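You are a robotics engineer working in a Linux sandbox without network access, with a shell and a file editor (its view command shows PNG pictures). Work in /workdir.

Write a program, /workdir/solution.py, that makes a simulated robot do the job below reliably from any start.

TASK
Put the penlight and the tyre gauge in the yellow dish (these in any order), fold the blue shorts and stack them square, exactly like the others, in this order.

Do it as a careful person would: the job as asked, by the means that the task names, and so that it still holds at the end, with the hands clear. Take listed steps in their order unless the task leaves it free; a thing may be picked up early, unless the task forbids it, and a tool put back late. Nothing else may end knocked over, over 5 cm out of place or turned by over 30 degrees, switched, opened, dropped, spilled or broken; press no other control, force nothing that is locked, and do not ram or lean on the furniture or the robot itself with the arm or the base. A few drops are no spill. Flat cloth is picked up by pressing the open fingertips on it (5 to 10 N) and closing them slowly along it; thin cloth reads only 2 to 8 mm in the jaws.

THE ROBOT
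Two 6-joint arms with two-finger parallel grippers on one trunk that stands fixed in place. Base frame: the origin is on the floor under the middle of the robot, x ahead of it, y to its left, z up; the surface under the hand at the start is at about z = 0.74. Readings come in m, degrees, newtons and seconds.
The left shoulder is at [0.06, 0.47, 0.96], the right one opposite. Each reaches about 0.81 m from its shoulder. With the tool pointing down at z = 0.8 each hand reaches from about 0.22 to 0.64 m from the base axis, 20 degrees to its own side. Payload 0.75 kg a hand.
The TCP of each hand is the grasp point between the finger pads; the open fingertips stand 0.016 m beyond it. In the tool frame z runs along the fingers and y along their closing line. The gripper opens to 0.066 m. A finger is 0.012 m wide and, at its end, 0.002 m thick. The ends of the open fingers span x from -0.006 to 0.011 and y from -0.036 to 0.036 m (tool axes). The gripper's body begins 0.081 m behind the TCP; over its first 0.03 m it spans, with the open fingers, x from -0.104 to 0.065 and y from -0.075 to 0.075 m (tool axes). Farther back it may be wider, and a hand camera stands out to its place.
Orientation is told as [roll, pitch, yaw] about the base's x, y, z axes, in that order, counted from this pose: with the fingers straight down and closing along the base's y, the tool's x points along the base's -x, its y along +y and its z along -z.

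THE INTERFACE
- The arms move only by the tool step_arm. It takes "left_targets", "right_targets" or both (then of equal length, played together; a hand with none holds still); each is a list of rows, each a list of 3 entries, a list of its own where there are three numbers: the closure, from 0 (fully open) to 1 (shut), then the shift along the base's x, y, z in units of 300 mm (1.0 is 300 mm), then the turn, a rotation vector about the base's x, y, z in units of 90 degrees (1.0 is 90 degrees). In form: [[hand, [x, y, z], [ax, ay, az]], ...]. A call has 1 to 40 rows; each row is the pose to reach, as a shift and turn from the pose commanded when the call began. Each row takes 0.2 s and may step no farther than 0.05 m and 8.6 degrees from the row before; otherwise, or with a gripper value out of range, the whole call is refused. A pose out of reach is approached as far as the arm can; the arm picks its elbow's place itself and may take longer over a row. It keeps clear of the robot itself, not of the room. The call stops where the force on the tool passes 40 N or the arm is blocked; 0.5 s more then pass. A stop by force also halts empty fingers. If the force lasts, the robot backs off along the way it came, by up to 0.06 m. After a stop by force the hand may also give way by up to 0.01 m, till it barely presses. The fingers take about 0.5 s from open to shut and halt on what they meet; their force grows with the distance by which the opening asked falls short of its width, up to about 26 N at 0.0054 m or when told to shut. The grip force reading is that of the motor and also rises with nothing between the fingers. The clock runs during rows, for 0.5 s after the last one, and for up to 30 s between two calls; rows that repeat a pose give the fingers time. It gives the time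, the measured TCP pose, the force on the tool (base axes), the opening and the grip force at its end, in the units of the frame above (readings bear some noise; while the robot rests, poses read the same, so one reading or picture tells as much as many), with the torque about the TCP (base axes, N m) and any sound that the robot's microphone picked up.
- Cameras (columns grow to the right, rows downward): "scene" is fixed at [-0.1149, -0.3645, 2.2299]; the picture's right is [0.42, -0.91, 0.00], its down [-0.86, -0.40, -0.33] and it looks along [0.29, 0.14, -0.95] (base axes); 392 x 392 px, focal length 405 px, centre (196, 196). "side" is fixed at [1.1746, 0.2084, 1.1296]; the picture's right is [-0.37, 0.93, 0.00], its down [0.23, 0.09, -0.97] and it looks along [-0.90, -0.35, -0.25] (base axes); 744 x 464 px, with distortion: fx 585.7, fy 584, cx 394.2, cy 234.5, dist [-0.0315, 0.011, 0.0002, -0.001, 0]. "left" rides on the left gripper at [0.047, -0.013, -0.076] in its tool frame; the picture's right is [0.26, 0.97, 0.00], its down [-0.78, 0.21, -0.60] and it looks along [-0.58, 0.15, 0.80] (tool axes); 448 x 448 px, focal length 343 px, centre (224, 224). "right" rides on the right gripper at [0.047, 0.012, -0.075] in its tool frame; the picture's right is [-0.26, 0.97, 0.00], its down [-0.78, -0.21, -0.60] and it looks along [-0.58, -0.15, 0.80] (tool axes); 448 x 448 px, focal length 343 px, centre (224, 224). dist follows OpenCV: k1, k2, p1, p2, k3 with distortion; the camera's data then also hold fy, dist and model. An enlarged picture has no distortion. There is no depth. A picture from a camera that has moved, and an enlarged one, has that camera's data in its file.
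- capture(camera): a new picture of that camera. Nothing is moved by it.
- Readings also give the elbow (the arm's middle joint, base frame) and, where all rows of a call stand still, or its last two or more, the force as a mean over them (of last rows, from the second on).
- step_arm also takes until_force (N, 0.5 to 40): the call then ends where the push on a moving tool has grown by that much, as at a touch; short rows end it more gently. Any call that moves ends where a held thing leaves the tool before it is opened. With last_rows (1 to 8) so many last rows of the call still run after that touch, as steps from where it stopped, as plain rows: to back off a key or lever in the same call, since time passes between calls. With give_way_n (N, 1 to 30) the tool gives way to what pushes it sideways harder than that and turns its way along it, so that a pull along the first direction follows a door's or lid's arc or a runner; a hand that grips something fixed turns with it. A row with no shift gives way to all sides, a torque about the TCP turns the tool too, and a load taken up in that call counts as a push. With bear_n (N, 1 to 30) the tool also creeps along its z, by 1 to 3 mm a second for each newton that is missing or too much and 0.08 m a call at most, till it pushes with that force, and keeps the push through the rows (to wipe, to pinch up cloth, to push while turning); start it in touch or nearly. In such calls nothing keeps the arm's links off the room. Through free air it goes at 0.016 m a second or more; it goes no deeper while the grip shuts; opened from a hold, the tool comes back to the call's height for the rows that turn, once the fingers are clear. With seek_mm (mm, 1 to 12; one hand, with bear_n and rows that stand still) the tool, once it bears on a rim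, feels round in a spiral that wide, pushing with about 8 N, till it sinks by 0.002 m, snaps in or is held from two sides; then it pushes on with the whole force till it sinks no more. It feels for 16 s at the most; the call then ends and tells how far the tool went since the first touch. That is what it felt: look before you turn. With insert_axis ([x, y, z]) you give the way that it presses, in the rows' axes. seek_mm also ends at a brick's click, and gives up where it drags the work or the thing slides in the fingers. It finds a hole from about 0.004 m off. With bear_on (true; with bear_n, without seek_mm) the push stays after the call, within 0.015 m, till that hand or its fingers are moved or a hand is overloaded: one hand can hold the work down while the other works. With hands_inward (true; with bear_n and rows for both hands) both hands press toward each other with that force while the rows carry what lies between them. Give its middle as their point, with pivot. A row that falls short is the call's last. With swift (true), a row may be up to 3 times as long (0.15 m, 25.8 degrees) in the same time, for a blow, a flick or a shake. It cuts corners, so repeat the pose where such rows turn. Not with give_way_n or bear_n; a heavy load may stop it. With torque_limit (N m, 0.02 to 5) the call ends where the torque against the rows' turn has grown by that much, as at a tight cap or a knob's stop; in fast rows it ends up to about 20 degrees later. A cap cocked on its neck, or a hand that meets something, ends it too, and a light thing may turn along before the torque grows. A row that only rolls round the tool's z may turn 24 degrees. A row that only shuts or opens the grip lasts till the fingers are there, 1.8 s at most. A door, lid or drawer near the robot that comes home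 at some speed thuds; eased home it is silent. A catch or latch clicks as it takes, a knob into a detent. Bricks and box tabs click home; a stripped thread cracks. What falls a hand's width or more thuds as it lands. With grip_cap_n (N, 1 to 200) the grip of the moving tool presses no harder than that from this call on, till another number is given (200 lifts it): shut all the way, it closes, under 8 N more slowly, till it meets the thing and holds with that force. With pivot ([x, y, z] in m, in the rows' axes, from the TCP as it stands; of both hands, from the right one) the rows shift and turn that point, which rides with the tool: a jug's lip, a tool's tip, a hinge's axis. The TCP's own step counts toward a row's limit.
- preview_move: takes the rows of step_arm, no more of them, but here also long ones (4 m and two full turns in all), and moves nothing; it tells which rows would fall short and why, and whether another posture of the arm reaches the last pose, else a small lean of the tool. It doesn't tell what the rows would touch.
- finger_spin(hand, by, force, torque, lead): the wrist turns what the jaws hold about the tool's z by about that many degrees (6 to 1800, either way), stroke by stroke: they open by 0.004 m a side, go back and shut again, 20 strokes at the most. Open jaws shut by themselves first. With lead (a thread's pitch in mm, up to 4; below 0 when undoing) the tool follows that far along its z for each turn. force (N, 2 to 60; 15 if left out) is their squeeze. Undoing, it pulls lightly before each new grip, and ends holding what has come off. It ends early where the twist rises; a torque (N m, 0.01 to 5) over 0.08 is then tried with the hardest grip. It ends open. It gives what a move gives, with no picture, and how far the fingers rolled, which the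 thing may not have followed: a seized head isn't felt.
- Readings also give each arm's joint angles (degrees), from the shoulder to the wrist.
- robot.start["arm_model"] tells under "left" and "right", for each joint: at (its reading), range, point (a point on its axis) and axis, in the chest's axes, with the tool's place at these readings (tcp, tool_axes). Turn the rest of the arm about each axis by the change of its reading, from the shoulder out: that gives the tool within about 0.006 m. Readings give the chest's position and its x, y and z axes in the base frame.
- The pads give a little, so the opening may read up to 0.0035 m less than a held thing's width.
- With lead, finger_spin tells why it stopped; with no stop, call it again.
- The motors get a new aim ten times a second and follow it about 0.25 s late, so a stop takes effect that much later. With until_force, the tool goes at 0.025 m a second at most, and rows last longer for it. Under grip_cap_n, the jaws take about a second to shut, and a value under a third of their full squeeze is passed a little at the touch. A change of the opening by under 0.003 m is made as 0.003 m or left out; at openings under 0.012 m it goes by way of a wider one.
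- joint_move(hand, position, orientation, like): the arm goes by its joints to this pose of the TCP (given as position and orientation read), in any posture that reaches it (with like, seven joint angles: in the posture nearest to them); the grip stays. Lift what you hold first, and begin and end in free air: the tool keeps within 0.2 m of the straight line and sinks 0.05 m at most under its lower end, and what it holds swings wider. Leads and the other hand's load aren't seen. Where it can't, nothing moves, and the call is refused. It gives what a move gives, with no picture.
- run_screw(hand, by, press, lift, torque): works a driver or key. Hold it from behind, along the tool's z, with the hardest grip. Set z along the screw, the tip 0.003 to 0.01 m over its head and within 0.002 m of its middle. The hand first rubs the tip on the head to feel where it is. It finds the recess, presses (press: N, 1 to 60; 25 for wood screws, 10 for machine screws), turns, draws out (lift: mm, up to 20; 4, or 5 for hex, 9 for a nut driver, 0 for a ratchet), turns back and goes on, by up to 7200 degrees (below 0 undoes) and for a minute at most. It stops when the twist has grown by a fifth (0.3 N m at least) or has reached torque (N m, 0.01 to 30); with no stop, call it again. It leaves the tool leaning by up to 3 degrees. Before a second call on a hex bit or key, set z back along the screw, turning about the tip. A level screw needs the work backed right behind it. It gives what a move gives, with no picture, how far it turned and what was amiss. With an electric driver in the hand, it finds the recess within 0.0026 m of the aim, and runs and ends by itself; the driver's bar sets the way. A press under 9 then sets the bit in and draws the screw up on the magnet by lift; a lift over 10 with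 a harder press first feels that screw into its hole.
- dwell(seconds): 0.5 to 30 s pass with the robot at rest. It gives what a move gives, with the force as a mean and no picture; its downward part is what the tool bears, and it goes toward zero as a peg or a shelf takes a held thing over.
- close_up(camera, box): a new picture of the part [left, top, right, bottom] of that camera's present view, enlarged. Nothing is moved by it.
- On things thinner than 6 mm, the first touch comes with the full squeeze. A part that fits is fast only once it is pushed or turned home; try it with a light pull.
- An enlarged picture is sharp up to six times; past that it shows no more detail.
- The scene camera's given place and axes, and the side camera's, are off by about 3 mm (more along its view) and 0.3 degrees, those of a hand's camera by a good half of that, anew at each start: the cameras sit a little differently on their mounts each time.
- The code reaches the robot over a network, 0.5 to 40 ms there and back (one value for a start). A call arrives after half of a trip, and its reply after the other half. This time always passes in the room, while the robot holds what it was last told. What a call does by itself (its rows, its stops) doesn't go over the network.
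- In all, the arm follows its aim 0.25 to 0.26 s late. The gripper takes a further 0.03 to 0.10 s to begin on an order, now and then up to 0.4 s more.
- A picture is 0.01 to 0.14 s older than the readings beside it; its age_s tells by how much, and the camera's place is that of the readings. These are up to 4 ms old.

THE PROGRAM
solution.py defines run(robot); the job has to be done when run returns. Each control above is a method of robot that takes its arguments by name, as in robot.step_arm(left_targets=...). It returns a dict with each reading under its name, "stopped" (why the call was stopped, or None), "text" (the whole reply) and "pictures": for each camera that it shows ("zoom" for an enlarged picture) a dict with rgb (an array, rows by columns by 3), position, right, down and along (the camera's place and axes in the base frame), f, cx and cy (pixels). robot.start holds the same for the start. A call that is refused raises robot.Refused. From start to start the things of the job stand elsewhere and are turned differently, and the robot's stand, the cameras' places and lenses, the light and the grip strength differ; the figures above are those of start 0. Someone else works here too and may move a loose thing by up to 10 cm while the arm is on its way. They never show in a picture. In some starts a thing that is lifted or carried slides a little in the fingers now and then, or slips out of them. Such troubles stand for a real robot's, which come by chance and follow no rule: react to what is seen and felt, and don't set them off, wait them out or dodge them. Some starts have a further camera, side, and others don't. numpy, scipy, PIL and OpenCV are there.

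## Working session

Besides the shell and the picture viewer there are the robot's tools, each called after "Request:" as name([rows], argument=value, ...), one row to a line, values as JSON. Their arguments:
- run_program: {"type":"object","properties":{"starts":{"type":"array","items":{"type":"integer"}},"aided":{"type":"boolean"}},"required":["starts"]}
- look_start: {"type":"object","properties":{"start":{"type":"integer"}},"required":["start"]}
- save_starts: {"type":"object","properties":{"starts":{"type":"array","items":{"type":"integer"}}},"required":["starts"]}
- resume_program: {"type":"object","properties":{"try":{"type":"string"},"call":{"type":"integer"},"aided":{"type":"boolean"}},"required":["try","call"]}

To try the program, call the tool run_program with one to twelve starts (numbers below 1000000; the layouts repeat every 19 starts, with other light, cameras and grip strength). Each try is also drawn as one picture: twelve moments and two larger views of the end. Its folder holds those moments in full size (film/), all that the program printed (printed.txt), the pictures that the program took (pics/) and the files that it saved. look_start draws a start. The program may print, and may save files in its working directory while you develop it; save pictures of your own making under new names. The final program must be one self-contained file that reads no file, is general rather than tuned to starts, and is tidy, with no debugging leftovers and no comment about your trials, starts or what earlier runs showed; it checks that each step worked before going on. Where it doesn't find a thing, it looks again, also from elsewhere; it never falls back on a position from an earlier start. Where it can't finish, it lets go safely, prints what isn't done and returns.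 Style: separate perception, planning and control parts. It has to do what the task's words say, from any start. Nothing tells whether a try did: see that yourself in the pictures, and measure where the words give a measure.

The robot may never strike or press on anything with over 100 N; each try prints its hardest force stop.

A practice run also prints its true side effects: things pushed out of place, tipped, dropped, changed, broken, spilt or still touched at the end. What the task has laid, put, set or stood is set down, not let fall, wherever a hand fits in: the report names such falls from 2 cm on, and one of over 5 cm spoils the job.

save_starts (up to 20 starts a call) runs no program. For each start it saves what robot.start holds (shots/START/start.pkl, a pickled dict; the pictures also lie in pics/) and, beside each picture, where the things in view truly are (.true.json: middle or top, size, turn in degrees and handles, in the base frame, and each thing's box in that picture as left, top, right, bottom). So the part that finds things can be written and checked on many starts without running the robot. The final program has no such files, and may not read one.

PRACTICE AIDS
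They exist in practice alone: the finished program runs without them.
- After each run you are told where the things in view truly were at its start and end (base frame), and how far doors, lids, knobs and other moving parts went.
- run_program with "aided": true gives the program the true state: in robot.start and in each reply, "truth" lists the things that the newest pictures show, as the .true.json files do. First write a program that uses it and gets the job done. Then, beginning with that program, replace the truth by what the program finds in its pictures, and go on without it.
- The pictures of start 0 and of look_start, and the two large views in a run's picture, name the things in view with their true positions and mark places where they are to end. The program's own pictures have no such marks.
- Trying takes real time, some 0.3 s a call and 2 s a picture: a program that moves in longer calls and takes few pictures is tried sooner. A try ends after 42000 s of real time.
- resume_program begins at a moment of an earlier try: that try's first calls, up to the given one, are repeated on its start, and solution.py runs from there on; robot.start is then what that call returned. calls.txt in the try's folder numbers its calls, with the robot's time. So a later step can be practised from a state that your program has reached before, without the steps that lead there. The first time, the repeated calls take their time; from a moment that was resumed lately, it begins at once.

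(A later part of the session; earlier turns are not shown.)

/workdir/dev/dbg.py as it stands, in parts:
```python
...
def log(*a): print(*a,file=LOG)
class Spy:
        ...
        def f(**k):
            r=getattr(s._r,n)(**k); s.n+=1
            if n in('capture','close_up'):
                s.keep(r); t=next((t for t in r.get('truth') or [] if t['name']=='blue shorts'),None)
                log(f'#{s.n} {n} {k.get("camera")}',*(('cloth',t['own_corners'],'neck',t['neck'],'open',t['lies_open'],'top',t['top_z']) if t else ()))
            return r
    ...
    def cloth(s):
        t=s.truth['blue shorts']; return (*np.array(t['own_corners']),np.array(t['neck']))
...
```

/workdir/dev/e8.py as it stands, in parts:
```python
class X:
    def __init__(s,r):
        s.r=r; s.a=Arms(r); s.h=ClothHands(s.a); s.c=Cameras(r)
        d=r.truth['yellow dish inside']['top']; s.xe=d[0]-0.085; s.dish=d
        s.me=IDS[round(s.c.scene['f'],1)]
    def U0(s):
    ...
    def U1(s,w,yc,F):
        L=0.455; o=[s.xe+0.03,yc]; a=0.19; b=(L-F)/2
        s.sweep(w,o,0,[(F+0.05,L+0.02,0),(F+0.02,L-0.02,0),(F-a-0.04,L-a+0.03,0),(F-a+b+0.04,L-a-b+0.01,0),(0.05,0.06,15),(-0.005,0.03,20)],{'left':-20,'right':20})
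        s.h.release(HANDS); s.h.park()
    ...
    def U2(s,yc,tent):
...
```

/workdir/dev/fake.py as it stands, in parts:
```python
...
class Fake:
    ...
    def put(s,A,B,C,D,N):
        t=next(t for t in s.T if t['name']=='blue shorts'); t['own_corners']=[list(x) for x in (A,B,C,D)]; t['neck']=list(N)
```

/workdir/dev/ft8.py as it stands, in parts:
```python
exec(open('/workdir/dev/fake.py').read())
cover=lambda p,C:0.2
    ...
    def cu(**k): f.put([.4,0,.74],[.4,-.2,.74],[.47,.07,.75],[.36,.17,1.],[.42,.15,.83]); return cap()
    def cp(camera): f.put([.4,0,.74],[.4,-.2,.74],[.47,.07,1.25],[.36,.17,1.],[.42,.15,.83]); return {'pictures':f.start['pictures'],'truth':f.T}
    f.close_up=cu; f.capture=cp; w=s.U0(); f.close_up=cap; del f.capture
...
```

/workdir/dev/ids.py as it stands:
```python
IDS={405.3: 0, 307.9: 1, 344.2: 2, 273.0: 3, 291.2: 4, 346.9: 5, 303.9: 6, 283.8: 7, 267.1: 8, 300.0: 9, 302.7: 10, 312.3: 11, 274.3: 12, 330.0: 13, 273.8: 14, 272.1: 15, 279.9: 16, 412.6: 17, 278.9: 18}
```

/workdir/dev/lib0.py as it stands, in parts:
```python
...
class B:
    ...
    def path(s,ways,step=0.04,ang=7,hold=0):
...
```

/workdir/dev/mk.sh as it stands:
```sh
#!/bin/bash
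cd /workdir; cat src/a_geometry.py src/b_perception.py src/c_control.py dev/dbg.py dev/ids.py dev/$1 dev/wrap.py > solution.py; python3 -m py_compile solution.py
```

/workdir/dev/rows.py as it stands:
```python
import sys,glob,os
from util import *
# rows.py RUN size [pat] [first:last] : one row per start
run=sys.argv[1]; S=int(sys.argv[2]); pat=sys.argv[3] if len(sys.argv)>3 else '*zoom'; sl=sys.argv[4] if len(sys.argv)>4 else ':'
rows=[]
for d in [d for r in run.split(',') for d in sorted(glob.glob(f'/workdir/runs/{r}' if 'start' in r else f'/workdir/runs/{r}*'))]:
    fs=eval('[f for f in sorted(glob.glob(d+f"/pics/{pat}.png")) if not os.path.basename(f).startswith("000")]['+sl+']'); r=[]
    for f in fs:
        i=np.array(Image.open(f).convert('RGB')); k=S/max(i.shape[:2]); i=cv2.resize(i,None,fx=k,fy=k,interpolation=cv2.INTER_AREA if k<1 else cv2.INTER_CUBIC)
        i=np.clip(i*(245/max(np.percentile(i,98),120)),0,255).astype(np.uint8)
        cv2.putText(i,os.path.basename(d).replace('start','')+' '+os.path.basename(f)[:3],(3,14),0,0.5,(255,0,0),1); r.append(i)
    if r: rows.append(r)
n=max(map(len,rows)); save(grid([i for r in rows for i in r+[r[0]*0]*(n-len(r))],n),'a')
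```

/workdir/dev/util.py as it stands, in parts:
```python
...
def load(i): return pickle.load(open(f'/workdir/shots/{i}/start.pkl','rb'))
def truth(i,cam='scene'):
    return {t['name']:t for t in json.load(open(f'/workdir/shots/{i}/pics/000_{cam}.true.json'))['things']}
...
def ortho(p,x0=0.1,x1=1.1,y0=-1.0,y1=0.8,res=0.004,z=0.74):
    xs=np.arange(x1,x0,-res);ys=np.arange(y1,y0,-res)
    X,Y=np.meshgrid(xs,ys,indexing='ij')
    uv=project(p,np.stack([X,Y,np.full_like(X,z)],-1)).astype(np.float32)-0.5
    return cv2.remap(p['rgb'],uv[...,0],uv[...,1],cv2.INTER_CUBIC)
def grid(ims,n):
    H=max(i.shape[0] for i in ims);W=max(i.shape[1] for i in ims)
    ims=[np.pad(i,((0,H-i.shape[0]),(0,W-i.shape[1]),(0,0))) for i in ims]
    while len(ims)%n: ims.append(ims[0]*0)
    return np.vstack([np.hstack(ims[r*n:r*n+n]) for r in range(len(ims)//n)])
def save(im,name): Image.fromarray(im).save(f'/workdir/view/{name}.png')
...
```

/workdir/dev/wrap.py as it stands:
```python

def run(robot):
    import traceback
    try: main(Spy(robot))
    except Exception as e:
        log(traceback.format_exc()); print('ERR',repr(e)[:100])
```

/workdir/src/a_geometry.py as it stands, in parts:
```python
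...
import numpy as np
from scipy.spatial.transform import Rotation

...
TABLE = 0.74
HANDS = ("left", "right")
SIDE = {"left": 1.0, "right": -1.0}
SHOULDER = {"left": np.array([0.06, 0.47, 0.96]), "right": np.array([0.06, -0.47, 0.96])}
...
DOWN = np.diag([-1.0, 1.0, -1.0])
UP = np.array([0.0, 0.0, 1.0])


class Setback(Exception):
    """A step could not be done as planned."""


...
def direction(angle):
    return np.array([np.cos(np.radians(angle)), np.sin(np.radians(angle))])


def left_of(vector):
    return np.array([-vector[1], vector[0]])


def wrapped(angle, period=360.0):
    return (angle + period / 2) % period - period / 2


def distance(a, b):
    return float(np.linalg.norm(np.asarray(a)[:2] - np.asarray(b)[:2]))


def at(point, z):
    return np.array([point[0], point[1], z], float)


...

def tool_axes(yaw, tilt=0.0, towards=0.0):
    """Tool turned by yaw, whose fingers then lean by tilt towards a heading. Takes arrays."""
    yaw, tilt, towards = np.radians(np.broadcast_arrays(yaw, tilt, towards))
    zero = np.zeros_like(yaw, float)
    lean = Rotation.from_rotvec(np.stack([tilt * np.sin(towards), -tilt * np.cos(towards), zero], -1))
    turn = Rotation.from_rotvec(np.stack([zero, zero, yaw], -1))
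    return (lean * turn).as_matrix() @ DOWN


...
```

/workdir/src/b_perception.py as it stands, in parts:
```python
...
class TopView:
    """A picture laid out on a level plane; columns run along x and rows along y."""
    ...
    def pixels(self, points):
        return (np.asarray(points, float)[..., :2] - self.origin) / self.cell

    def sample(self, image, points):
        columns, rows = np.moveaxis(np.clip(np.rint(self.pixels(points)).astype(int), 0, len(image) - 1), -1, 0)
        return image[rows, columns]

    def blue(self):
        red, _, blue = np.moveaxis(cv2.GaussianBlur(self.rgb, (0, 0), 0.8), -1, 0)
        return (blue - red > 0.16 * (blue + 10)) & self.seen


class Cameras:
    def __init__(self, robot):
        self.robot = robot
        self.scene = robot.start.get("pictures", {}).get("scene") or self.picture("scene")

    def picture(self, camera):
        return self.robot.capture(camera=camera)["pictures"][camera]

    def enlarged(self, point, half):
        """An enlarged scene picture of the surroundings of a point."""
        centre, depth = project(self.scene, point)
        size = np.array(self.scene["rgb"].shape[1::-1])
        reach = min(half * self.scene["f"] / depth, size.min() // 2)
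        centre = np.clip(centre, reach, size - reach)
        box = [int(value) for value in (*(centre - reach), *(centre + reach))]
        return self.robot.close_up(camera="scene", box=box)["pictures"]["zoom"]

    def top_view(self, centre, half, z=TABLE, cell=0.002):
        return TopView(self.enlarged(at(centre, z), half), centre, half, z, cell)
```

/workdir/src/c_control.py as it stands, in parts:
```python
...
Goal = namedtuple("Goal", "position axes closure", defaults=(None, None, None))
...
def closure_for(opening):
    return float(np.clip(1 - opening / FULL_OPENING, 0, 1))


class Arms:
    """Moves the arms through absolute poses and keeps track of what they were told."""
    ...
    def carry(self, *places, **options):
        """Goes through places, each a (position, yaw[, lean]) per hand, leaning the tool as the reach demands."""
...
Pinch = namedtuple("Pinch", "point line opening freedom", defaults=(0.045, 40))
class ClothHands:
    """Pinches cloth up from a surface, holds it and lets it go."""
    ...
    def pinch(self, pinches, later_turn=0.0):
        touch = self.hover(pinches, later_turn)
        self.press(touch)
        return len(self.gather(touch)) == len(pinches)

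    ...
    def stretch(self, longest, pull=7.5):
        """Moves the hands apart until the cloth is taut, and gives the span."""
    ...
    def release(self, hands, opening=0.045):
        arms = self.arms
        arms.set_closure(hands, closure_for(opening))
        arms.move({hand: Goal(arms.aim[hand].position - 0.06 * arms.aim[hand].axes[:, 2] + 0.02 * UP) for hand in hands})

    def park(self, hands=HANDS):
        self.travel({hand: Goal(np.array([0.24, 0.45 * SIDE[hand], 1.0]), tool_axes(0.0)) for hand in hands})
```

View /workdir/view/a.png

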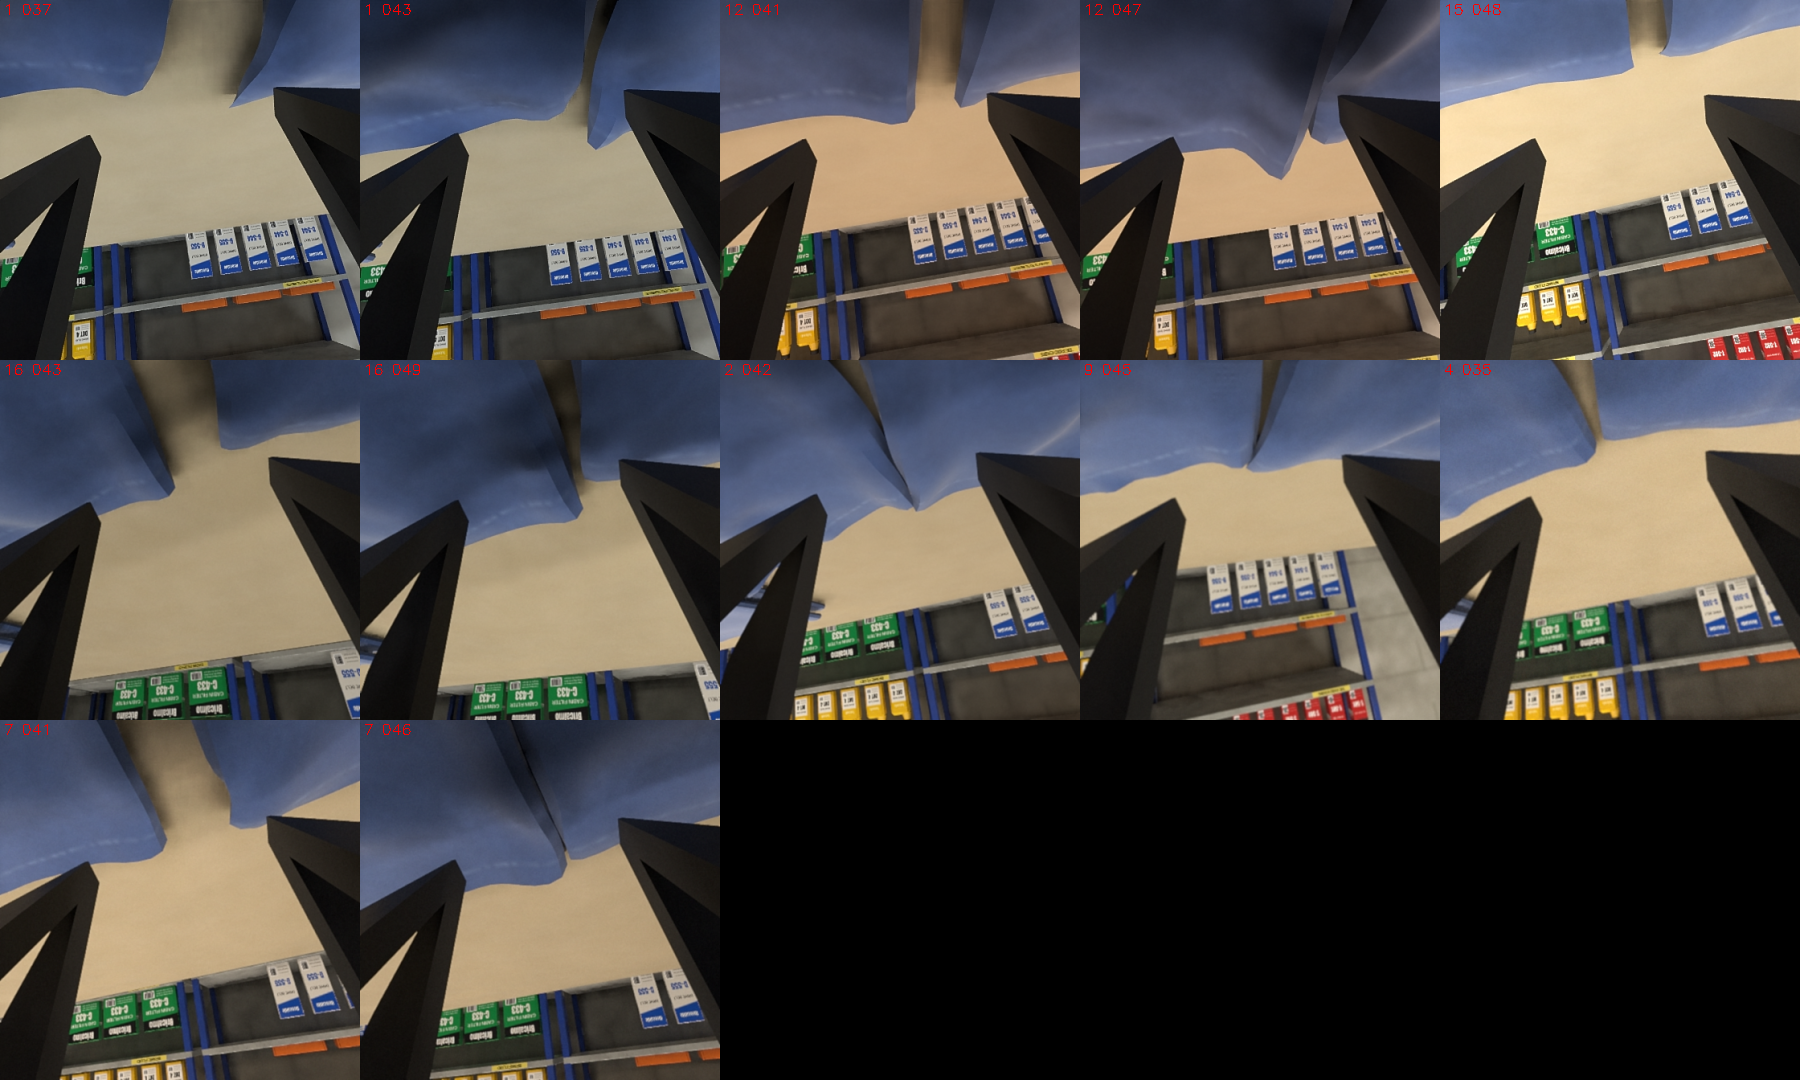

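```bash
cd /workdir/dev
grep -n "close_up\|park" ../runs/011_start7/log.txt | cut -c1-200 | tail -8;  grep -n "close_up\|park" ../runs/011_start4/log.txt | cut -c1-200 | tail -8; sed -n 48,54p ../runs/011_start7/calls.txt | cut -c1-100
python3 - <<'E'
import sys; sys.path.insert(0,'/workdir/dev')
from util import *
ims=[]
for i in range(19):
    p=load(i)['pictures']['scene']; d=truth(i)['yellow dish inside']['top']
    im=ortho(p,d[0]-0.1,d[0]+0.6,d[1]-0.3,d[1]+0.4,0.0025,0.772)[:280,:280].copy(); cv2.putText(im,str(i),(3,14),0,0.5,(255,0,0),1); ims.append(im)
save(grid(ims,7),'a')
E
```

```text
10:#10 close_up scene cloth [[0.299, -0.023, 0.741], [0.457, -0.108, 0.742], [0.459, 0.061, 0.747], [0.349, 0.167, 1.011]] neck [0.388, 0.161, 0.832] open 0.26 top 1.025
25:#23 [44.3 rt344] travel<park | l [0.237 0.449 1.006] e[-3 -1  6] F[2 0 1] o0.0449 g0 y-0 t0 | r [ 0.238 -0.451  1.008] e[-2 -1  8] F[2 0 2] o0.0447 g0 y-0 t1
26:#24 close_up scene cloth [[0.616, 0.116, 0.741], [0.62, -0.33, 0.753], [0.249, -0.232, 0.748], [0.273, 0.081, 0.752]] neck [0.287, -0.068, 0.745] open 0.68 top 0.791
32:#30 close_up scene cloth [[0.605, 0.129, 0.741], [0.57, -0.348, 0.753], [0.179, -0.111, 0.706], [0.196, 0.023, 0.723]] neck [0.2, -0.061, 0.876] open 0.73 top 0.876
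54:#50 [88.3 rt636] travel<park | l [0.239 0.449 1.005] e[-1 -1  5] F[ 2 -1  1] o0.0449 g0 y-0 t0 | r [ 0.24  -0.451  1.012] e[ 0 -1 12] F[4 1 1] o0.0454 g0 y-0 t1
55:#51 close_up scene cloth [[0.578, -0.313, 0.753], [0.555, -0.325, 0.742], [0.486, 0.143, 0.742], [0.498, 0.138, 0.759]] neck [0.324, 0.139, 0.77] open 0.51 top 0.77
63:#59 close_up scene cloth [[0.464, -0.208, 0.857], [0.493, -0.192, 0.742], [0.494, -0.004, 0.745], [0.489, -0.043, 0.805]] neck [0.419, 0.003, 0.784] open 0.14 top 1.073
68:#64 close_up scene cloth [[0.646, -0.589, 0.774], [0.541, -0.374, 0.742], [0.621, -0.276, 0.747], [0.697, -0.437, 0.802]] neck [0.702, -0.411, 0.778] open 0.28 top 0.848
10:#10 close_up scene cloth [[0.243, -0.024, 0.64], [0.474, -0.041, 0.742], [0.462, 0.089, 0.746], [0.349, 0.175, 1.017]] neck [0.391, 0.179, 0.845] open 0.27 top 1.032
25:#23 [48.9 rt423] travel<park | l [0.238 0.451 1.004] e[-2  1  4] F[2 0 1] o0.0446 g0 y-0 t0 | r [ 0.241 -0.451  1.012] e[ 1 -1 12] F[3 1 1] o0.0456 g0 y-0 t1
26:#24 close_up scene cloth [[0.597, 0.145, 0.742], [0.563, -0.227, 0.741], [0.238, -0.153, 0.7], [0.303, 0.148, 0.755]] neck [0.28, -0.002, 0.745] open 0.6 top 0.799
27:#25 close_up scene cloth [[0.597, 0.145, 0.742], [0.563, -0.227, 0.741], [0.238, -0.153, 0.7], [0.303, 0.148, 0.755]] neck [0.28, -0.002, 0.745] open 0.6 top 0.799
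51:#47 [89.5 rt712] travel<park | l [0.238 0.45  1.005] e[-2  0  5] F[0 0 1] o0.0451 g0 y-0 t0 | r [ 0.24  -0.449  1.012] e[ 0  1 12] F[2 1 2] o0.0451 g0 y0 t1
52:#48 close_up scene cloth [[0.557, -0.258, 0.756], [0.556, -0.263, 0.742], [0.501, 0.201, 0.741], [0.475, 0.186, 0.765]] neck [0.335, 0.206, 0.761] open 0.47 top 0.777
60:#56 close_up scene cloth [[0.468, -0.131, 0.815], [0.54, -0.27, 0.742], [0.459, 0.159, 0.741], [0.469, 0.051, 0.81]] neck [0.454, 0.081, 0.778] open 0.29 top 1.05
65:#61 close_up scene cloth [[0.781, -0.497, 0.814], [0.569, -0.37, 0.782], [0.772, -0.225, 0.762], [0.82, -0.385, 0.817]] neck [0.861, -0.333, 0.812] open 0.27 top 0.866
48 84.0 s step_arm
49 84.9 s step_arm
50 88.3 s step_arm
51 88.3 s close_up
52 91.2 s step_arm
53 92.3 s step_arm
54 93.0 s step_arm
```

View /workdir/view/a.png

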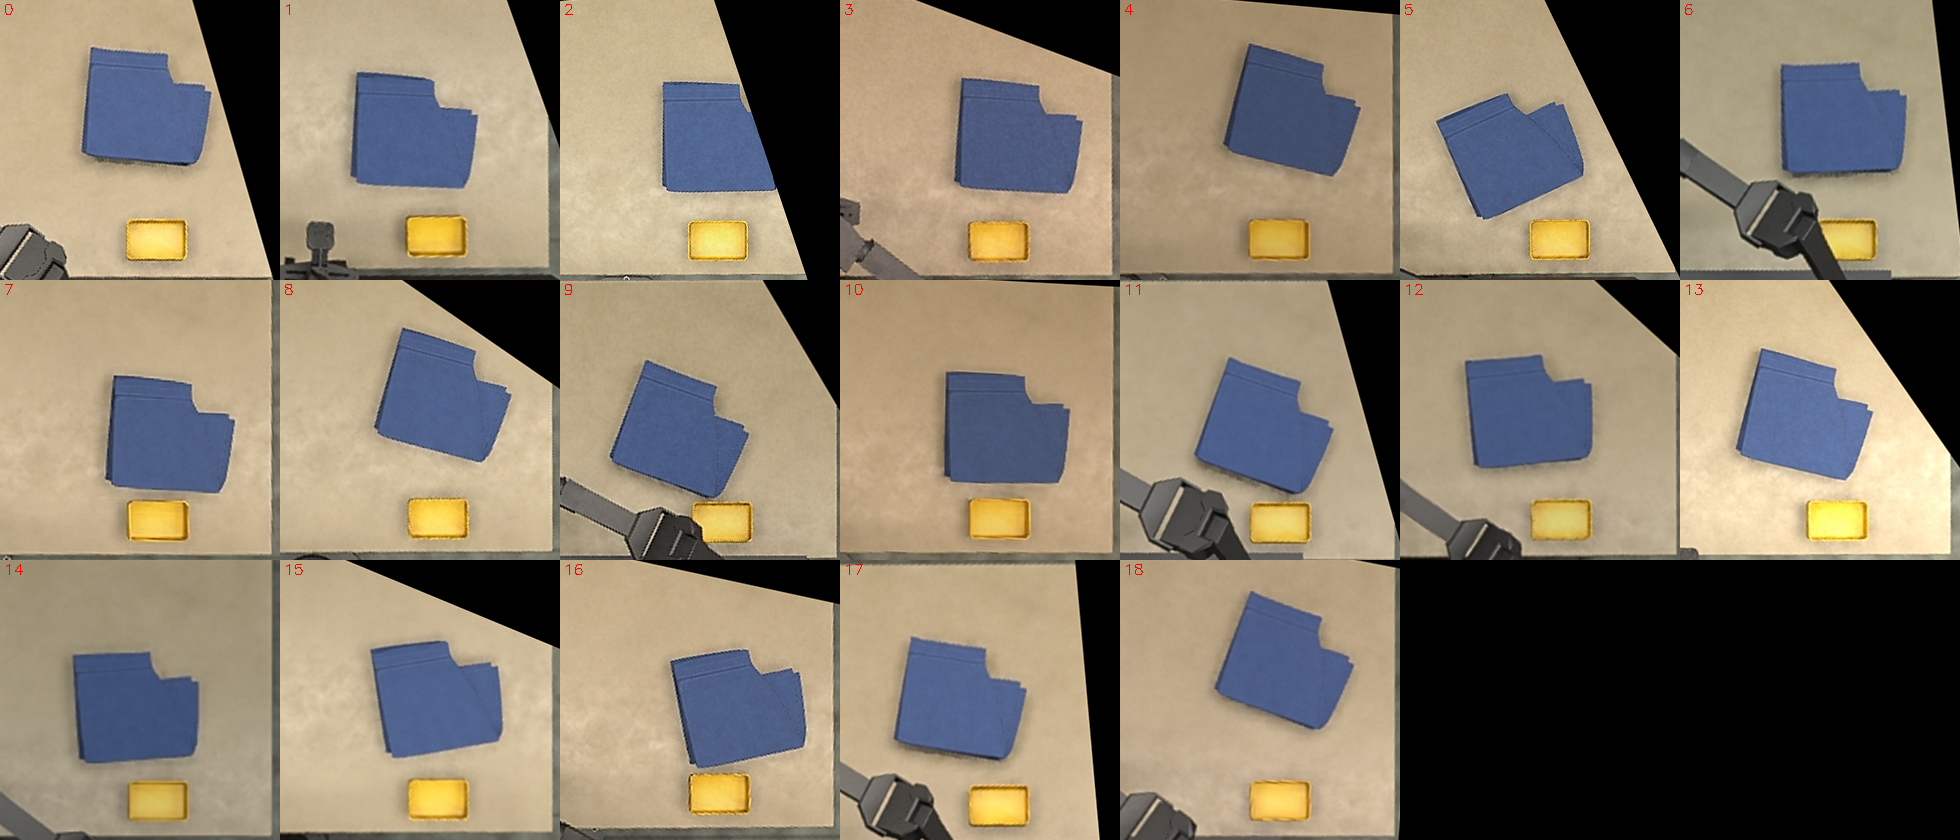

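```bash
cd /workdir; python3 - <<'E'
s=open('src/a_geometry.py').read()
s=s.replace("from scipy.spatial.transform import Rotation","from scipy import ndimage, optimize\nfrom scipy.spatial.transform import Rotation")
s=s.replace('''def tool_axes(''','''class Frame(namedtuple("Frame", "origin angle")):
    """A place and heading on the table; local points are (ahead, to the left)."""

    def world(self, points):
        ahead = direction(self.angle)
        return np.asarray(self.origin) + np.asarray(points, float) @ np.array([ahead, left_of(ahead)])

    def local(self, points):
        ahead = direction(self.angle)
        return (np.asarray(points, float)[..., :2] - self.origin) @ np.array([ahead, left_of(ahead)]).T


def along_outline(corners, spacing=0.006):
    """Points at even spacing round a polygon."""
    return np.vstack([np.linspace(a, b, max(int(distance(a, b) / spacing), 1), endpoint=False)
                      for a, b in zip(corners, np.roll(corners, -1, axis=0))])


def tool_axes(''')
s=s.replace('''UP = np.array([0.0, 0.0, 1.0])
''','''UP = np.array([0.0, 0.0, 1.0])

# Folded shorts, from the corner where both folds meet; the waistband lies ahead and the legs' ends to the right.
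FOLDED = np.array([(0, 0), (0.272, 0), (0.272, -0.19), (0.198, -0.21), (0.198, -0.30), (0.04, -0.285), (0, -0.267)])
PILE_TOP = TABLE + 0.032
''')
open('src/a_geometry.py','w').write(s)
s=open('src/b_perception.py').read()
s=s.replace('''class Cameras:''','''def largest_patch(mask):
    labels, count = ndimage.label(mask)
    return labels == 1 + np.argmax(np.bincount(labels.ravel())[1:]) if count else mask


def fit_outline(view, mask, corners, angles):
    """The frame in which an outline best matches a patch, and the mean distance between their edges."""
    signed = (ndimage.distance_transform_edt(~mask) - ndimage.distance_transform_edt(mask)) * view.cell
    clear = ndimage.binary_erosion(view.seen, iterations=3)
    outline = along_outline(corners)
    middle = outline.mean(axis=0)

    def misfit(pose):
        points = Frame(pose[:2], pose[2] * 500).world(outline - middle)
        gaps = ndimage.map_coordinates(signed, view.pixels(points).T[::-1], order=1, mode="nearest")
        return np.where(view.sample(clear, points), gaps, 0.002)

    centre = view.points[mask].mean(axis=0)
    best = min((optimize.least_squares(misfit, [*centre, angle / 500], loss="soft_l1", f_scale=0.004, max_nfev=40)
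                for angle in angles), key=lambda fit: fit.cost)
    frame = Frame(best.x[:2], best.x[2] * 500)
    return Frame(frame.world(-middle), wrapped(frame.angle)), float(np.abs(best.fun).mean())


class Cameras:''')
open('src/b_perception.py','w').write(s)
E
cat > dev/t_pile.py <<'E'
import sys; sys.path.insert(0,'/workdir/dev')
from util import load,truth,grid,save
exec(open('/workdir/src/a_geometry.py').read()+open('/workdir/src/b_perception.py').read())
import time
ims=[]
for i in range(19):
    p=load(i)['pictures']['scene']; d=truth(i)['yellow dish inside']['top']
    v=TopView(p,[d[0]+0.28,d[1]],0.3,PILE_TOP); t=time.time(); f,e=fit_outline(v,largest_patch(v.blue()),FOLDED,(-20,0,20))
    print(i,np.round(f.origin,3),round(f.angle,1),round(e,4),'NR',np.round(f.world(FOLDED[-1]),2),'FL',np.round(f.world(FOLDED[1]),2),'reach FL %.2f FR %.2f'%(distance(f.world(FOLDED[1]),SHOULDER['right']),distance(f.world(FOLDED[2]),SHOULDER['right'])),'%.2fs'%(time.time()-t))
E
python3 dev/t_pile.py
```

```text
0 [ 0.528 -0.479] -3.9 0.004 NR [ 0.51 -0.74] FL [ 0.8 -0.5] reach FL 0.74 FR 0.76 0.03s
1 [ 0.415 -0.098] -3.1 0.0037 NR [ 0.4  -0.37] FL [ 0.69 -0.11] reach FL 0.72 FR 0.64 0.02s
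2 [ 0.543 -0.227] 0.1 0.002 NR [ 0.54 -0.49] FL [ 0.81 -0.23] reach FL 0.79 FR 0.76 0.02s
3 [ 0.402 -0.409] -3.5 0.0043 NR [ 0.39 -0.68] FL [ 0.67 -0.43] reach FL 0.62 FR 0.62 0.02s
4 [ 0.595 -0.279] -13.7 0.0041 NR [ 0.53 -0.54] FL [ 0.86 -0.34] reach FL 0.81 FR 0.76 0.03s
5 [ 0.317 -0.223] 24.1 0.0036 NR [ 0.43 -0.47] FL [ 0.57 -0.11] reach FL 0.62 FR 0.61 0.03s
6 [ 0.434 -0.384] 2.3 0.0042 NR [ 0.44 -0.65] FL [ 0.71 -0.37] reach FL 0.65 FR 0.66 0.02s
7 [ 0.458 -0.386] -4.1 0.0038 NR [ 0.44 -0.65] FL [ 0.73 -0.41] reach FL 0.67 FR 0.67 0.03s
8 [ 0.637 -0.204] -15.3 0.0036 NR [ 0.57 -0.46] FL [ 0.9  -0.28] reach FL 0.86 FR 0.79 0.02s
9 [ 0.412 -0.144] -19.1 0.004 NR [ 0.32 -0.4 ] FL [ 0.67 -0.23] reach FL 0.65 FR 0.55 0.03s
10 [ 0.467 -0.384] -0.9 0.0041 NR [ 0.46 -0.65] FL [ 0.74 -0.39] reach FL 0.68 FR 0.68 0.02s
11 [ 0.42  -0.356] -18.5 0.004 NR [ 0.34 -0.61] FL [ 0.68 -0.44] reach FL 0.62 FR 0.58 0.05s
12 [ 0.445 -0.263] 6.3 0.0043 NR [ 0.47 -0.53] FL [ 0.72 -0.23] reach FL 0.70 FR 0.68 0.02s
13 [ 0.584 -0.11 ] -13.6 0.0039 NR [ 0.52 -0.37] FL [ 0.85 -0.17] reach FL 0.84 FR 0.75 0.03s
14 [ 0.41  -0.373] 4.3 0.004 NR [ 0.43 -0.64] FL [ 0.68 -0.35] reach FL 0.63 FR 0.64 0.02s
15 [ 0.474 -0.293] 9.3 0.0036 NR [ 0.52 -0.56] FL [ 0.74 -0.25] reach FL 0.72 FR 0.71 0.02s
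16 [ 0.397 -0.402] 11.4 0.0039 NR [ 0.45 -0.66] FL [ 0.66 -0.35] reach FL 0.62 FR 0.64 0.03s
17 [ 0.459 -0.308] -8.2 0.0046 NR [ 0.42 -0.57] FL [ 0.73 -0.35] reach FL 0.68 FR 0.64 0.03s
18 [ 0.535 -0.457] -19.3 0.0042 NR [ 0.45 -0.71] FL [ 0.79 -0.55] reach FL 0.74 FR 0.72 0.03s
```

```bash
cd /workdir/dev; cat > e9.py <<'E'
class X:
    def __init__(s,r):
        s.r=r; s.a=Arms(r); s.h=ClothHands(s.a); s.c=Cameras(r)
        for h in HANDS: s.a.aim[h]=Goal(np.array([0.24,0.45*SIDE[h],1.0]),tool_axes(0.),closure_for(0.045))
        s.me=IDS[round(s.c.scene['f'],1)]
        s.xe,s.pile={7:(0.285,Frame(np.array([0.458,-0.386]),-4.1)),4:(0.285,Frame(np.array([0.595,-0.279]),-13.7))}[s.me]
    def sweep(s,w,o,phi,pts,yaw,**k):
        u=direction(phi); n=left_of(u)
        return s.a.carry(*[{h:(at(np.array(o)+x*u+SIDE[h]*w*n,TABLE+z),yaw[h]+phi,(t,phi)) for h in HANDS} for x,z,t in pts],**k)
    def U3(s):
        a,h=s.a,s.h; v=s.c.top_view([s.xe+0.17,-0.05],0.33,0.75); A,B,C,D,N=s.r.cloth(); m=v.blue()
        lab,_=ndimage.label(m); m=lab==v.sample(lab,(N+A)[:2]/2)
        f,e=fit_outline(v,m,np.array([(0,0),(0.46,0),(0.46,0.30),(0.27,0.27),(0,0.19)]),(-90,)); log('STRIP',f,e)
        ts=np.arange(-0.05,0.35,0.002); i=np.flatnonzero(v.sample(m,f.world([(0.275,t) for t in ts]))); log(ts[i[0]],ts[i[-1]])
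        P={'left':f.world((0.275,ts[i[0]]+0.018)),'right':f.world((0.275,ts[i[-1]]-0.018))}
        log(h.pinch({k:Pinch(at(P[k],0.747),f.angle,0.045,60) for k in HANDS},-90)); yaw=dict(h.yaw_offset); w=distance(*P.values())/2; mid=(P['left']+P['right'])/2
        a.carry(*[{k:(at(mid+(0.09-phi/1000,0)+SIDE[k]*w*left_of(direction(phi)),TABLE+z),wrapped(yaw[k]+phi-180)) for k in HANDS} for phi,z in ((90,0.2),(75,0.31),(40,0.32),(0,0.32))])
        w=h.stretch(0.28)/2; s.c.picture('side'); log('SPAN3',2*w); yaw={k:yaw[k]-180 for k in HANDS}
        s.sweep(w,[s.xe+0.06,-0.05],0,[(0.34,0.30,0),(0.32,0.25,0),(0.05,0.06,10),(0,0.028,15)],yaw)
        h.release(HANDS); h.park(); s.c.top_view([s.xe+0.19,-0.05],0.25); s.c.picture('side')
def main(r):
    s=X(r); s.U3()
E
./mk.sh e9.py; cat > ft9.py <<'E'
exec(open('/workdir/dev/fake.py').read())
f=Fake(7); r=Spy(f); s=X(r); z=pic('/workdir/runs/011_start7/pics/064_zoom.png')
f.put([0.578, -0.313, 0.753], [0.555, -0.325, 0.742], [0.486, 0.143, 0.742], [0.498, 0.138, 0.759],[0.324, 0.139, 0.77])
f.close_up=lambda **k:{'pictures':{'zoom':z},'truth':f.T}
s.U3()
E
python3 ft9.py; cut -c1-220 /tmp/fk/log.txt
```

```text
#1 close_up scene cloth [[0.578, -0.313, 0.753], [0.555, -0.325, 0.742], [0.486, 0.143, 0.742], [0.498, 0.138, 0.759]] neck [0.324, 0.139, 0.77] open 0.18 top 0.859
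STRIP Frame(origin=array([0.323, 0.159]), angle=np.float64(-93.31778828877236)) 0.007289665800149608
-0.00199999999999996 0.2760000000000003
#2 [3.9 rt0] travel<hover | l [ 0.452 -0.241  0.903] e[ 137 -127  102] F[  0 -10  12] o0.045 g25 y-13 t28 | r [0.61  0.299 0.861] e[ 49 429  58] F[ 0 10 12] o0.045 g25 y-3 t12
    >> BAD {'left': -85, 'right': -168, 'gap': -82}
#3 [7.8 rt0] press<pinch | l [ 0.356 -0.152  0.849] e[ 137 -127  102] F[  0 -10  12] o0.045 g25 y-13 t28 | r [ 0.576 -0.001  0.808] e[ 49 429  58] F[ 0 10 12] o0.045 g25 y-3 t12
    >> BAD {'left': -76, 'right': -156, 'gap': -85}
#4 [8.5 rt0] gather<pinch | l [ 0.356 -0.152  0.849] e[ 137 -127  102] F[  0 -10  12] o0.003 g25 y-13 t28 | r [ 0.576 -0.001  0.808] e[ 49 429  58] F[ 0 10 12] o0.003 g25 y-3 t12
    >> BAD {'left': -18, 'right': -35, 'gap': -75}
#5 [12.2 rt0] gather<pinch | l [ 0.452 -0.241  0.888] e[ 137 -127  102] F[  0 -10  12] o0.003 g25 y-13 t28 | r [0.61  0.299 0.846] e[ 49 429  58] F[ 0 10 12] o0.003 g25 y-3 t12
    >> BAD {'left': -79, 'right': -164, 'gap': -85}
True
#6 [16.3 rt0] U3<<module> | l [ 0.67  -0.129  1.162] e[ 137 -127  102] F[  0 -10  12] o0.003 g25 y-100 t45 | r [0.583 0.185 1.118] e[ 49 429  58] F[ 0 10 12] o0.003 g25 y-90 t5
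    >> BAD {'left': -99, 'right': -168, 'gap': -41}
#7 capture side cloth [[0.578, -0.313, 0.753], [0.555, -0.325, 0.742], [0.486, 0.143, 0.742], [0.498, 0.138, 0.759]] neck [0.324, 0.139, 0.77] open 0.18 top 0.859
SPAN3 0.3288932349562696
#8 [20.0 rt0] sweep<U3 | l [ 0.482 -0.012  0.87 ] e[ 137 -127  102] F[  0 -10  12] o0.003 g25 y-100 t15 | r [0.394 0.215 0.826] e[ 49 429  58] F[ 0 10 12] o0.003 g25 y-90 t14
    >> BAD {'left': -96, 'right': -144, 'gap': -74}
#9 [20.7 rt0] release<U3 | l [ 0.482 -0.012  0.87 ] e[ 137 -127  102] F[  0 -10  12] o0.045 g25 y-100 t15 | r [0.394 0.215 0.826] e[ 49 429  58] F[ 0 10 12] o0.045 g25 y-90 t14
    >> BAD {'left': -7, 'right': -70, 'gap': -70}
#10 [21.6 rt0] release<U3 | l [ 0.466 -0.012  0.948] e[ 137 -127  102] F[  0 -10  12] o0.045 g25 y-100 t15 | r [0.379 0.215 0.904] e[ 49 429  58] F[ 0 10 12] o0.045 g25 y-90 t14
    >> BAD {'left': -11, 'right': -72, 'gap': -81}
#11 [25.5 rt0] travel<park | l [0.377 0.323 1.102] e[ 137 -127  102] F[  0 -10  12] o0.045 g25 y-0 t0 | r [ 0.289 -0.021  1.058] e[ 49 429  58] F[ 0 10 12] o0.045 g25 y0 t1
    >> BAD {'left': -5, 'right': -66, 'gap': -66}
#12 close_up scene cloth [[0.578, -0.313, 0.753], [0.555, -0.325, 0.742], [0.486, 0.143, 0.742], [0.498, 0.138, 0.759]] neck [0.324, 0.139, 0.77] open 0.18 top 0.859
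#13 capture side cloth [[0.578, -0.313, 0.753], [0.555, -0.325, 0.742], [0.486, 0.143, 0.742], [0.498, 0.138, 0.759]] neck [0.324, 0.139, 0.77] open 0.18 top 0.859
```

```bash
cd /workdir/dev; cat >> fake.py <<'E'
    def parked(s):
        for h in HANDS: s.c[h]=(np.array([0.24,0.45*SIDE[h],1.0]),tool_axes(0.)); s.r[h+'_position']=s.c[h][0]; s.r[h+'_orientation']=[0,0,0]; s.start[h+'_position']=s.c[h][0]
        return s
E
sed -i 's/f=Fake(7);/f=Fake(7).parked();/' ft9.py; python3 ft9.py; grep -v "close_up\|capture" /tmp/fk/log.txt | cut -c1-220
```

```text
STRIP Frame(origin=array([0.323, 0.159]), angle=np.float64(-93.31778828877236)) 0.007289665800149608
-0.00199999999999996 0.2760000000000003
#2 [3.9 rt0] travel<hover | l [ 0.315 -0.114  0.801] e[0 0 0] F[  0 -10  12] o0.045 g25 y-13 t28 | r [ 0.561 -0.13   0.803] e[0 0 0] F[ 0 10 12] o0.045 g25 y-3 t12
#3 [5.0 rt0] press<pinch | l [ 0.315 -0.114  0.747] e[0 0 0] F[  0 -10  12] o0.045 g25 y-13 t28 | r [ 0.561 -0.13   0.75 ] e[0 0 0] F[ 0 10 12] o0.045 g25 y-3 t12
#4 [5.7 rt0] gather<pinch | l [ 0.315 -0.114  0.747] e[0 0 0] F[  0 -10  12] o0.003 g25 y-13 t28 | r [ 0.561 -0.13   0.75 ] e[0 0 0] F[ 0 10 12] o0.003 g25 y-3 t12
#5 [6.6 rt0] gather<pinch | l [ 0.315 -0.114  0.786] e[0 0 0] F[  0 -10  12] o0.003 g25 y-13 t28 | r [ 0.561 -0.13   0.788] e[0 0 0] F[ 0 10 12] o0.003 g25 y-3 t12
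True
#6 [10.7 rt0] U3<<module> | l [ 0.534 -0.002  1.06 ] e[0 0 0] F[  0 -10  12] o0.003 g25 y-100 t45 | r [ 0.534 -0.244  1.06 ] e[0 0 0] F[ 0 10 12] o0.003 g25 y-90 t5
SPAN3 0.24200000000000016
#8 [14.4 rt0] sweep<U3 | l [0.345 0.071 0.768] e[0 0 0] F[  0 -10  12] o0.003 g25 y-100 t15 | r [ 0.345 -0.171  0.768] e[0 0 0] F[ 0 10 12] o0.003 g25 y-90 t15
#9 [15.1 rt0] release<U3 | l [0.345 0.071 0.768] e[0 0 0] F[  0 -10  12] o0.045 g25 y-100 t15 | r [ 0.345 -0.171  0.768] e[0 0 0] F[ 0 10 12] o0.045 g25 y-90 t15
#10 [16.0 rt0] release<U3 | l [0.329 0.071 0.846] e[0 0 0] F[  0 -10  12] o0.045 g25 y-100 t15 | r [ 0.329 -0.171  0.846] e[0 0 0] F[ 0 10 12] o0.045 g25 y-90 t15
#11 [19.9 rt0] travel<park | l [0.24 0.45 1.  ] e[0 0 0] F[  0 -10  12] o0.045 g25 y-0 t0 | r [ 0.24 -0.45  1.  ] e[0 0 0] F[ 0 10 12] o0.045 g25 y0 t0
```

Request:
resume_program(try="011_start7", call=51, aided=true)

```text
start 7: the program ran to its end; ended at 125 s after 18 calls; force stops 0; side effects: none; picture: runs/012_start7/film.png
truly, at the start (base frame, m): penlight middle [0.384, 0.471, 0.751], turned -126.0 degrees; yellow dish inside top [0.37, -0.52, 0.744], turned -90.0 degrees; tyre gauge middle [0.381, 0.287, 0.749], turned 149.0 degrees; blue shorts middle [0.6, 0.296, 0.777], its own corners (two of the hem, then the upper outer ends) [[0.58, 0.254, 0.745], [0.709, 0.236, 0.745], [0.73, 0.338, 0.75], [0.59, 0.394, 0.746]], the middle of its top edge [0.678, 0.3, 0.745], 18% lying open; grey laundry tray middle [0.621, 0.298, 0.762], turned -12.0 degrees
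truly, at the end (base frame, m): penlight middle [0.384, 0.471, 0.751], turned -126.0 degrees; yellow dish inside top [0.37, -0.52, 0.744], turned -90.0 degrees; tyre gauge middle [0.381, 0.287, 0.749], turned 149.0 degrees; blue shorts middle [0.485, 0.004, 0.754], its own corners (two of the hem, then the upper outer ends) [[0.499, -0.199, 0.752], [0.481, 0.05, 0.741], [0.602, 0.021, 0.745], [0.604, -0.092, 0.758]], the middle of its top edge [0.613, 0.072, 0.789], 38% lying open; yellow dish middle [0.37, -0.52, 0.752], turned -90.0 degrees; folded blue shorts middle [0.584, -0.56, 0.764], turned -93.0 degrees; folded blue shorts middle [0.576, -0.557, 0.748], turned -95.0 degrees
```

Request:
resume_program(try="011_start4", call=48, aided=true)

```text
start 4: the program ran to its end; ended at 113 s after 16 calls; force stops 0; side effects: none; picture: runs/013_start4/film.png
truly, at the start (base frame, m): penlight middle [0.353, 0.516, 0.751], turned 118.0 degrees; yellow dish inside top [0.37, -0.42, 0.744], turned -90.0 degrees; tyre gauge middle [0.527, 0.224, 0.749], turned -26.0 degrees; blue shorts middle [0.59, 0.456, 0.777], its own corners (two of the hem, then the upper outer ends) [[0.587, 0.41, 0.745], [0.714, 0.441, 0.745], [0.694, 0.544, 0.75], [0.544, 0.543, 0.746]], the middle of its top edge [0.661, 0.489, 0.745], 18% lying open
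truly, at the end (base frame, m): penlight middle [0.353, 0.516, 0.751], turned 118.0 degrees; yellow dish inside top [0.37, -0.42, 0.744], turned -90.0 degrees; tyre gauge middle [0.503, 0.233, 0.749], turned -50.0 degrees; blue shorts middle [0.456, -0.033, 0.751], its own corners (two of the hem, then the upper outer ends) [[0.482, -0.189, 0.741], [0.529, -0.183, 0.75], [0.607, -0.07, 0.741], [0.585, -0.06, 0.768]], the middle of its top edge [0.596, 0.091, 0.767], 31% lying open; yellow dish middle [0.37, -0.42, 0.752], turned -90.0 degrees; grey laundry tray middle [0.608, 0.469, 0.762], turned 10.0 degrees
```

```bash
cd /workdir/dev; python3 rows.py 012,013 460 '*[me]' :; for d in 012_start7 013_start4; do grep -v "close_up\|travel" ../runs/$d/log.txt | sed -e 's/\[ */[/g' -e 's/  */ /g'| cut -c1-220; done
```

```text
#1 capture scene cloth [[0.578, -0.313, 0.753], [0.555, -0.325, 0.742], [0.486, 0.143, 0.742], [0.498, 0.138, 0.759]] neck [0.324, 0.139, 0.77] open 0.51 top 0.77
STRIP Frame(origin=array([0.323, 0.16 ]), angle=np.float64(-93.29412235310038)) 0.007229950140669882
-0.00199999999999996 0.2740000000000003
#4 [93.5 rt426] press<pinch | l [0.317 -0.116 0.758] e[0 -1 12] F[-3 8 11] o0.0451 g0 y-14 t29 | r [0.559 -0.131 0.762] e[0 -4 12] F[-2 -2 6] o0.0456 g0 y-3 t12
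#5 [94.8 rt435] press<pinch | l [0.318 -0.118 0.758] e[1 -2 14] F[-2 5 11] o0.0451 g1 y-14 t29 | r [0.561 -0.13 0.762] e[1 -3 19] F[-4 -3 12] o0.0447 g1 y-3 t13
#6 [100.3 rt478] gather<pinch | l [0.32 -0.118 0.758] e[4 -3 14] F[0 2 11] o0.0044 g6 y-13 t30 | r [0.562 -0.129 0.761] e[3 -3 19] F[-3 -4 11] o0.0025 g8 y-3 t13
#7 [101.5 rt488] gather<pinch | l [0.314 -0.105 0.76 ] e[-2 9 -26] F[2 -8 -2] o0.004 g5 y-14 t28 | r [0.552 -0.135 0.766] e[-7 -6 -22] F[3 3 -2] o0.0025 g7 y-3 t10
#8 [107.4 rt526] tighten<gather | l [0.313 -0.103 0.762] e[-2 11 -24] F[0 1 0] o0.0027 g21 y-14 t28 | r [0.552 -0.135 0.768] e[-7 -6 -19] F[6 5 -2] o0.0021 g18 y-3 t10
True
#9 [111.8 rt555] U3<main | l [0.53 -0.002 1.051] e[-2 1 -9] F[-6 5 -4] o0.0027 g21 y-100 t43 | r [0.537 -0.241 1.048] e[4 2 -12] F[8 4 3] o0.0021 g17 y-90 t4
#10 [112.5 rt558] stretch<U3 | l [0.535 0.005 1.027] e[3 -4 -33] F[6 -6 0] o0.0027 g21 y-100 t42 | r [0.536 -0.251 1.044] e[3 3 -15] F[9 5 2] o0.0021 g18 y-90 t3
#11 [113.2 rt561] stretch<U3 | l [0.53 0.011 1.027] e[-2 -10 -32] F[6 -10 1] o0.0029 g21 y-101 t42 | r [0.534 -0.256 1.045] e[1 11 -16] F[9 7 1] o0.0021 g17 y-89 t3
#12 capture side cloth [[0.476, -0.26, 0.856], [0.437, -0.035, 0.742], [0.572, -0.053, 0.741], [0.561, -0.182, 0.768]] neck [0.605, -0.021, 0.758] open 0.14 top 1.041
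SPAN3 0.2676356852140611
#13 [117.4 rt591] sweep<U3 | l [0.345 0.08 0.767] e[1 -3 -1] F[4 -9 5] o0.0032 g21 y-100 t14 | r [0.343 -0.182 0.769] e[-2 2 1] F[3 7 0] o0.0023 g18 y-90 t16
#14 [119.7 rt607] release<U3 | l [0.343 0.085 0.764] e[-2 1 -4] F[1 -2 0] o0.0454 g0 y-100 t14 | r [0.342 -0.181 0.769] e[-3 3 1] F[-2 -1 0] o0.0449 g0 y-90 t15
#15 [120.7 rt613] release<U3 | l [0.329 0.088 0.83 ] e[0 4 -16] F[2 -3 -2] o0.0454 g0 y-100 t14 | r [0.328 -0.188 0.84 ] e[-2 -4 -6] F[2 2 -1] o0.0449 g0 y-90 t15
#18 capture side cloth [[0.499, -0.199, 0.752], [0.481, 0.05, 0.741], [0.602, 0.021, 0.745], [0.604, -0.092, 0.758]] neck [0.613, 0.072, 0.789] open 0.38 top 0.789
#1 capture scene cloth [[0.557, -0.258, 0.756], [0.556, -0.263, 0.742], [0.501, 0.201, 0.741], [0.475, 0.186, 0.765]] neck [0.335, 0.206, 0.761] open 0.47 top 0.777
STRIP Frame(origin=array([0.327, 0.215]), angle=np.float64(-94.38098595081433)) 0.00735590282193607
0.016000000000000056 0.2620000000000003
#4 [94.2 rt480] press<pinch | l [0.336 -0.062 0.76 ] e[-1 1 11] F[-3 8 13] o0.0448 g0 y-5 t17 | r [0.545 -0.078 0.762] e[-1 -2 13] F[1 0 5] o0.0451 g0 y-4 t17
#5 [94.9 rt485] press<pinch | l [0.336 -0.062 0.76 ] e[-1 1 11] F[-2 7 11] o0.0448 g0 y-5 t17 | r [0.547 -0.077 0.761] e[1 -1 21] F[-6 -6 12] o0.0451 g0 y-4 t17
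#6 [96.8 rt503] gather<pinch | l [0.339 -0.064 0.763] e[2 -1 13] F[-1 2 13] o0.0078 g31 y-4 t17 | r [0.549 -0.075 0.761] e[4 1 21] F[0 0 11] o0.0054 g21 y-4 t18
#7 [98.4 rt518] gather<pinch | l [0.334 -0.054 0.767] e[-2 7 -21] F[3 -6 0] o0.0067 g28 y-5 t16 | r [0.537 -0.084 0.768] e[-8 -7 -20] F[0 0 0] o0.0043 g33 y-4 t15
True
#8 [102.7 rt549] U3<main | l [0.531 0.036 1.054] e[-4 0 -6] F[-4 1 -2] o0.0062 g25 y-90 t34 | r [0.538 -0.169 1.042] e[3 5 -18] F[3 4 0] o0.0038 g33 y-89 t13
#9 [103.4 rt553] stretch<U3 | l [0.529 0.037 1.029] e[-5 -11 -32] F[7 -10 1] o0.0062 g26 y-91 t32 | r [0.534 -0.174 1.042] e[-1 13 -17] F[8 10 1] o0.0038 g32 y-89 t13
#10 capture side cloth [[0.491, -0.2, 0.863], [0.522, -0.196, 0.83], [0.546, -0.088, 0.754], [0.58, -0.087, 0.791]] neck [0.61, 0.05, 0.787] open 0.1 top 1.046
SPAN3 0.21085068176318522
#11 [107.4 rt581] sweep<U3 | l [0.349 0.053 0.77 ] e[4 -2 2] F[4 -6 8] o0.0065 g26 y-90 t16 | r [0.344 -0.155 0.772] e[-1 0 4] F[5 6 1] o0.0035 g33 y-90 t16
#12 [108.8 rt592] release<U3 | l [0.343 0.057 0.765] e[-2 2 -3] F[0 -1 2] o0.0454 g0 y-90 t15 | r [0.342 -0.157 0.771] e[-3 -2 3] F[1 2 -1] o0.0448 g0 y-90 t15
#13 [109.7 rt599] release<U3 | l [0.332 0.068 0.829] e[0 4 -17] F[2 -3 -1] o0.0454 g0 y-90 t14 | r [0.326 -0.16 0.841] e[-4 -4 -5] F[1 0 -3] o0.0448 g0 y-90 t15
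#16 capture side cloth [[0.482, -0.189, 0.741], [0.529, -0.183, 0.75], [0.607, -0.07, 0.741], [0.585, -0.06, 0.768]] neck [0.596, 0.091, 0.767] open 0.31 top 0.783
```

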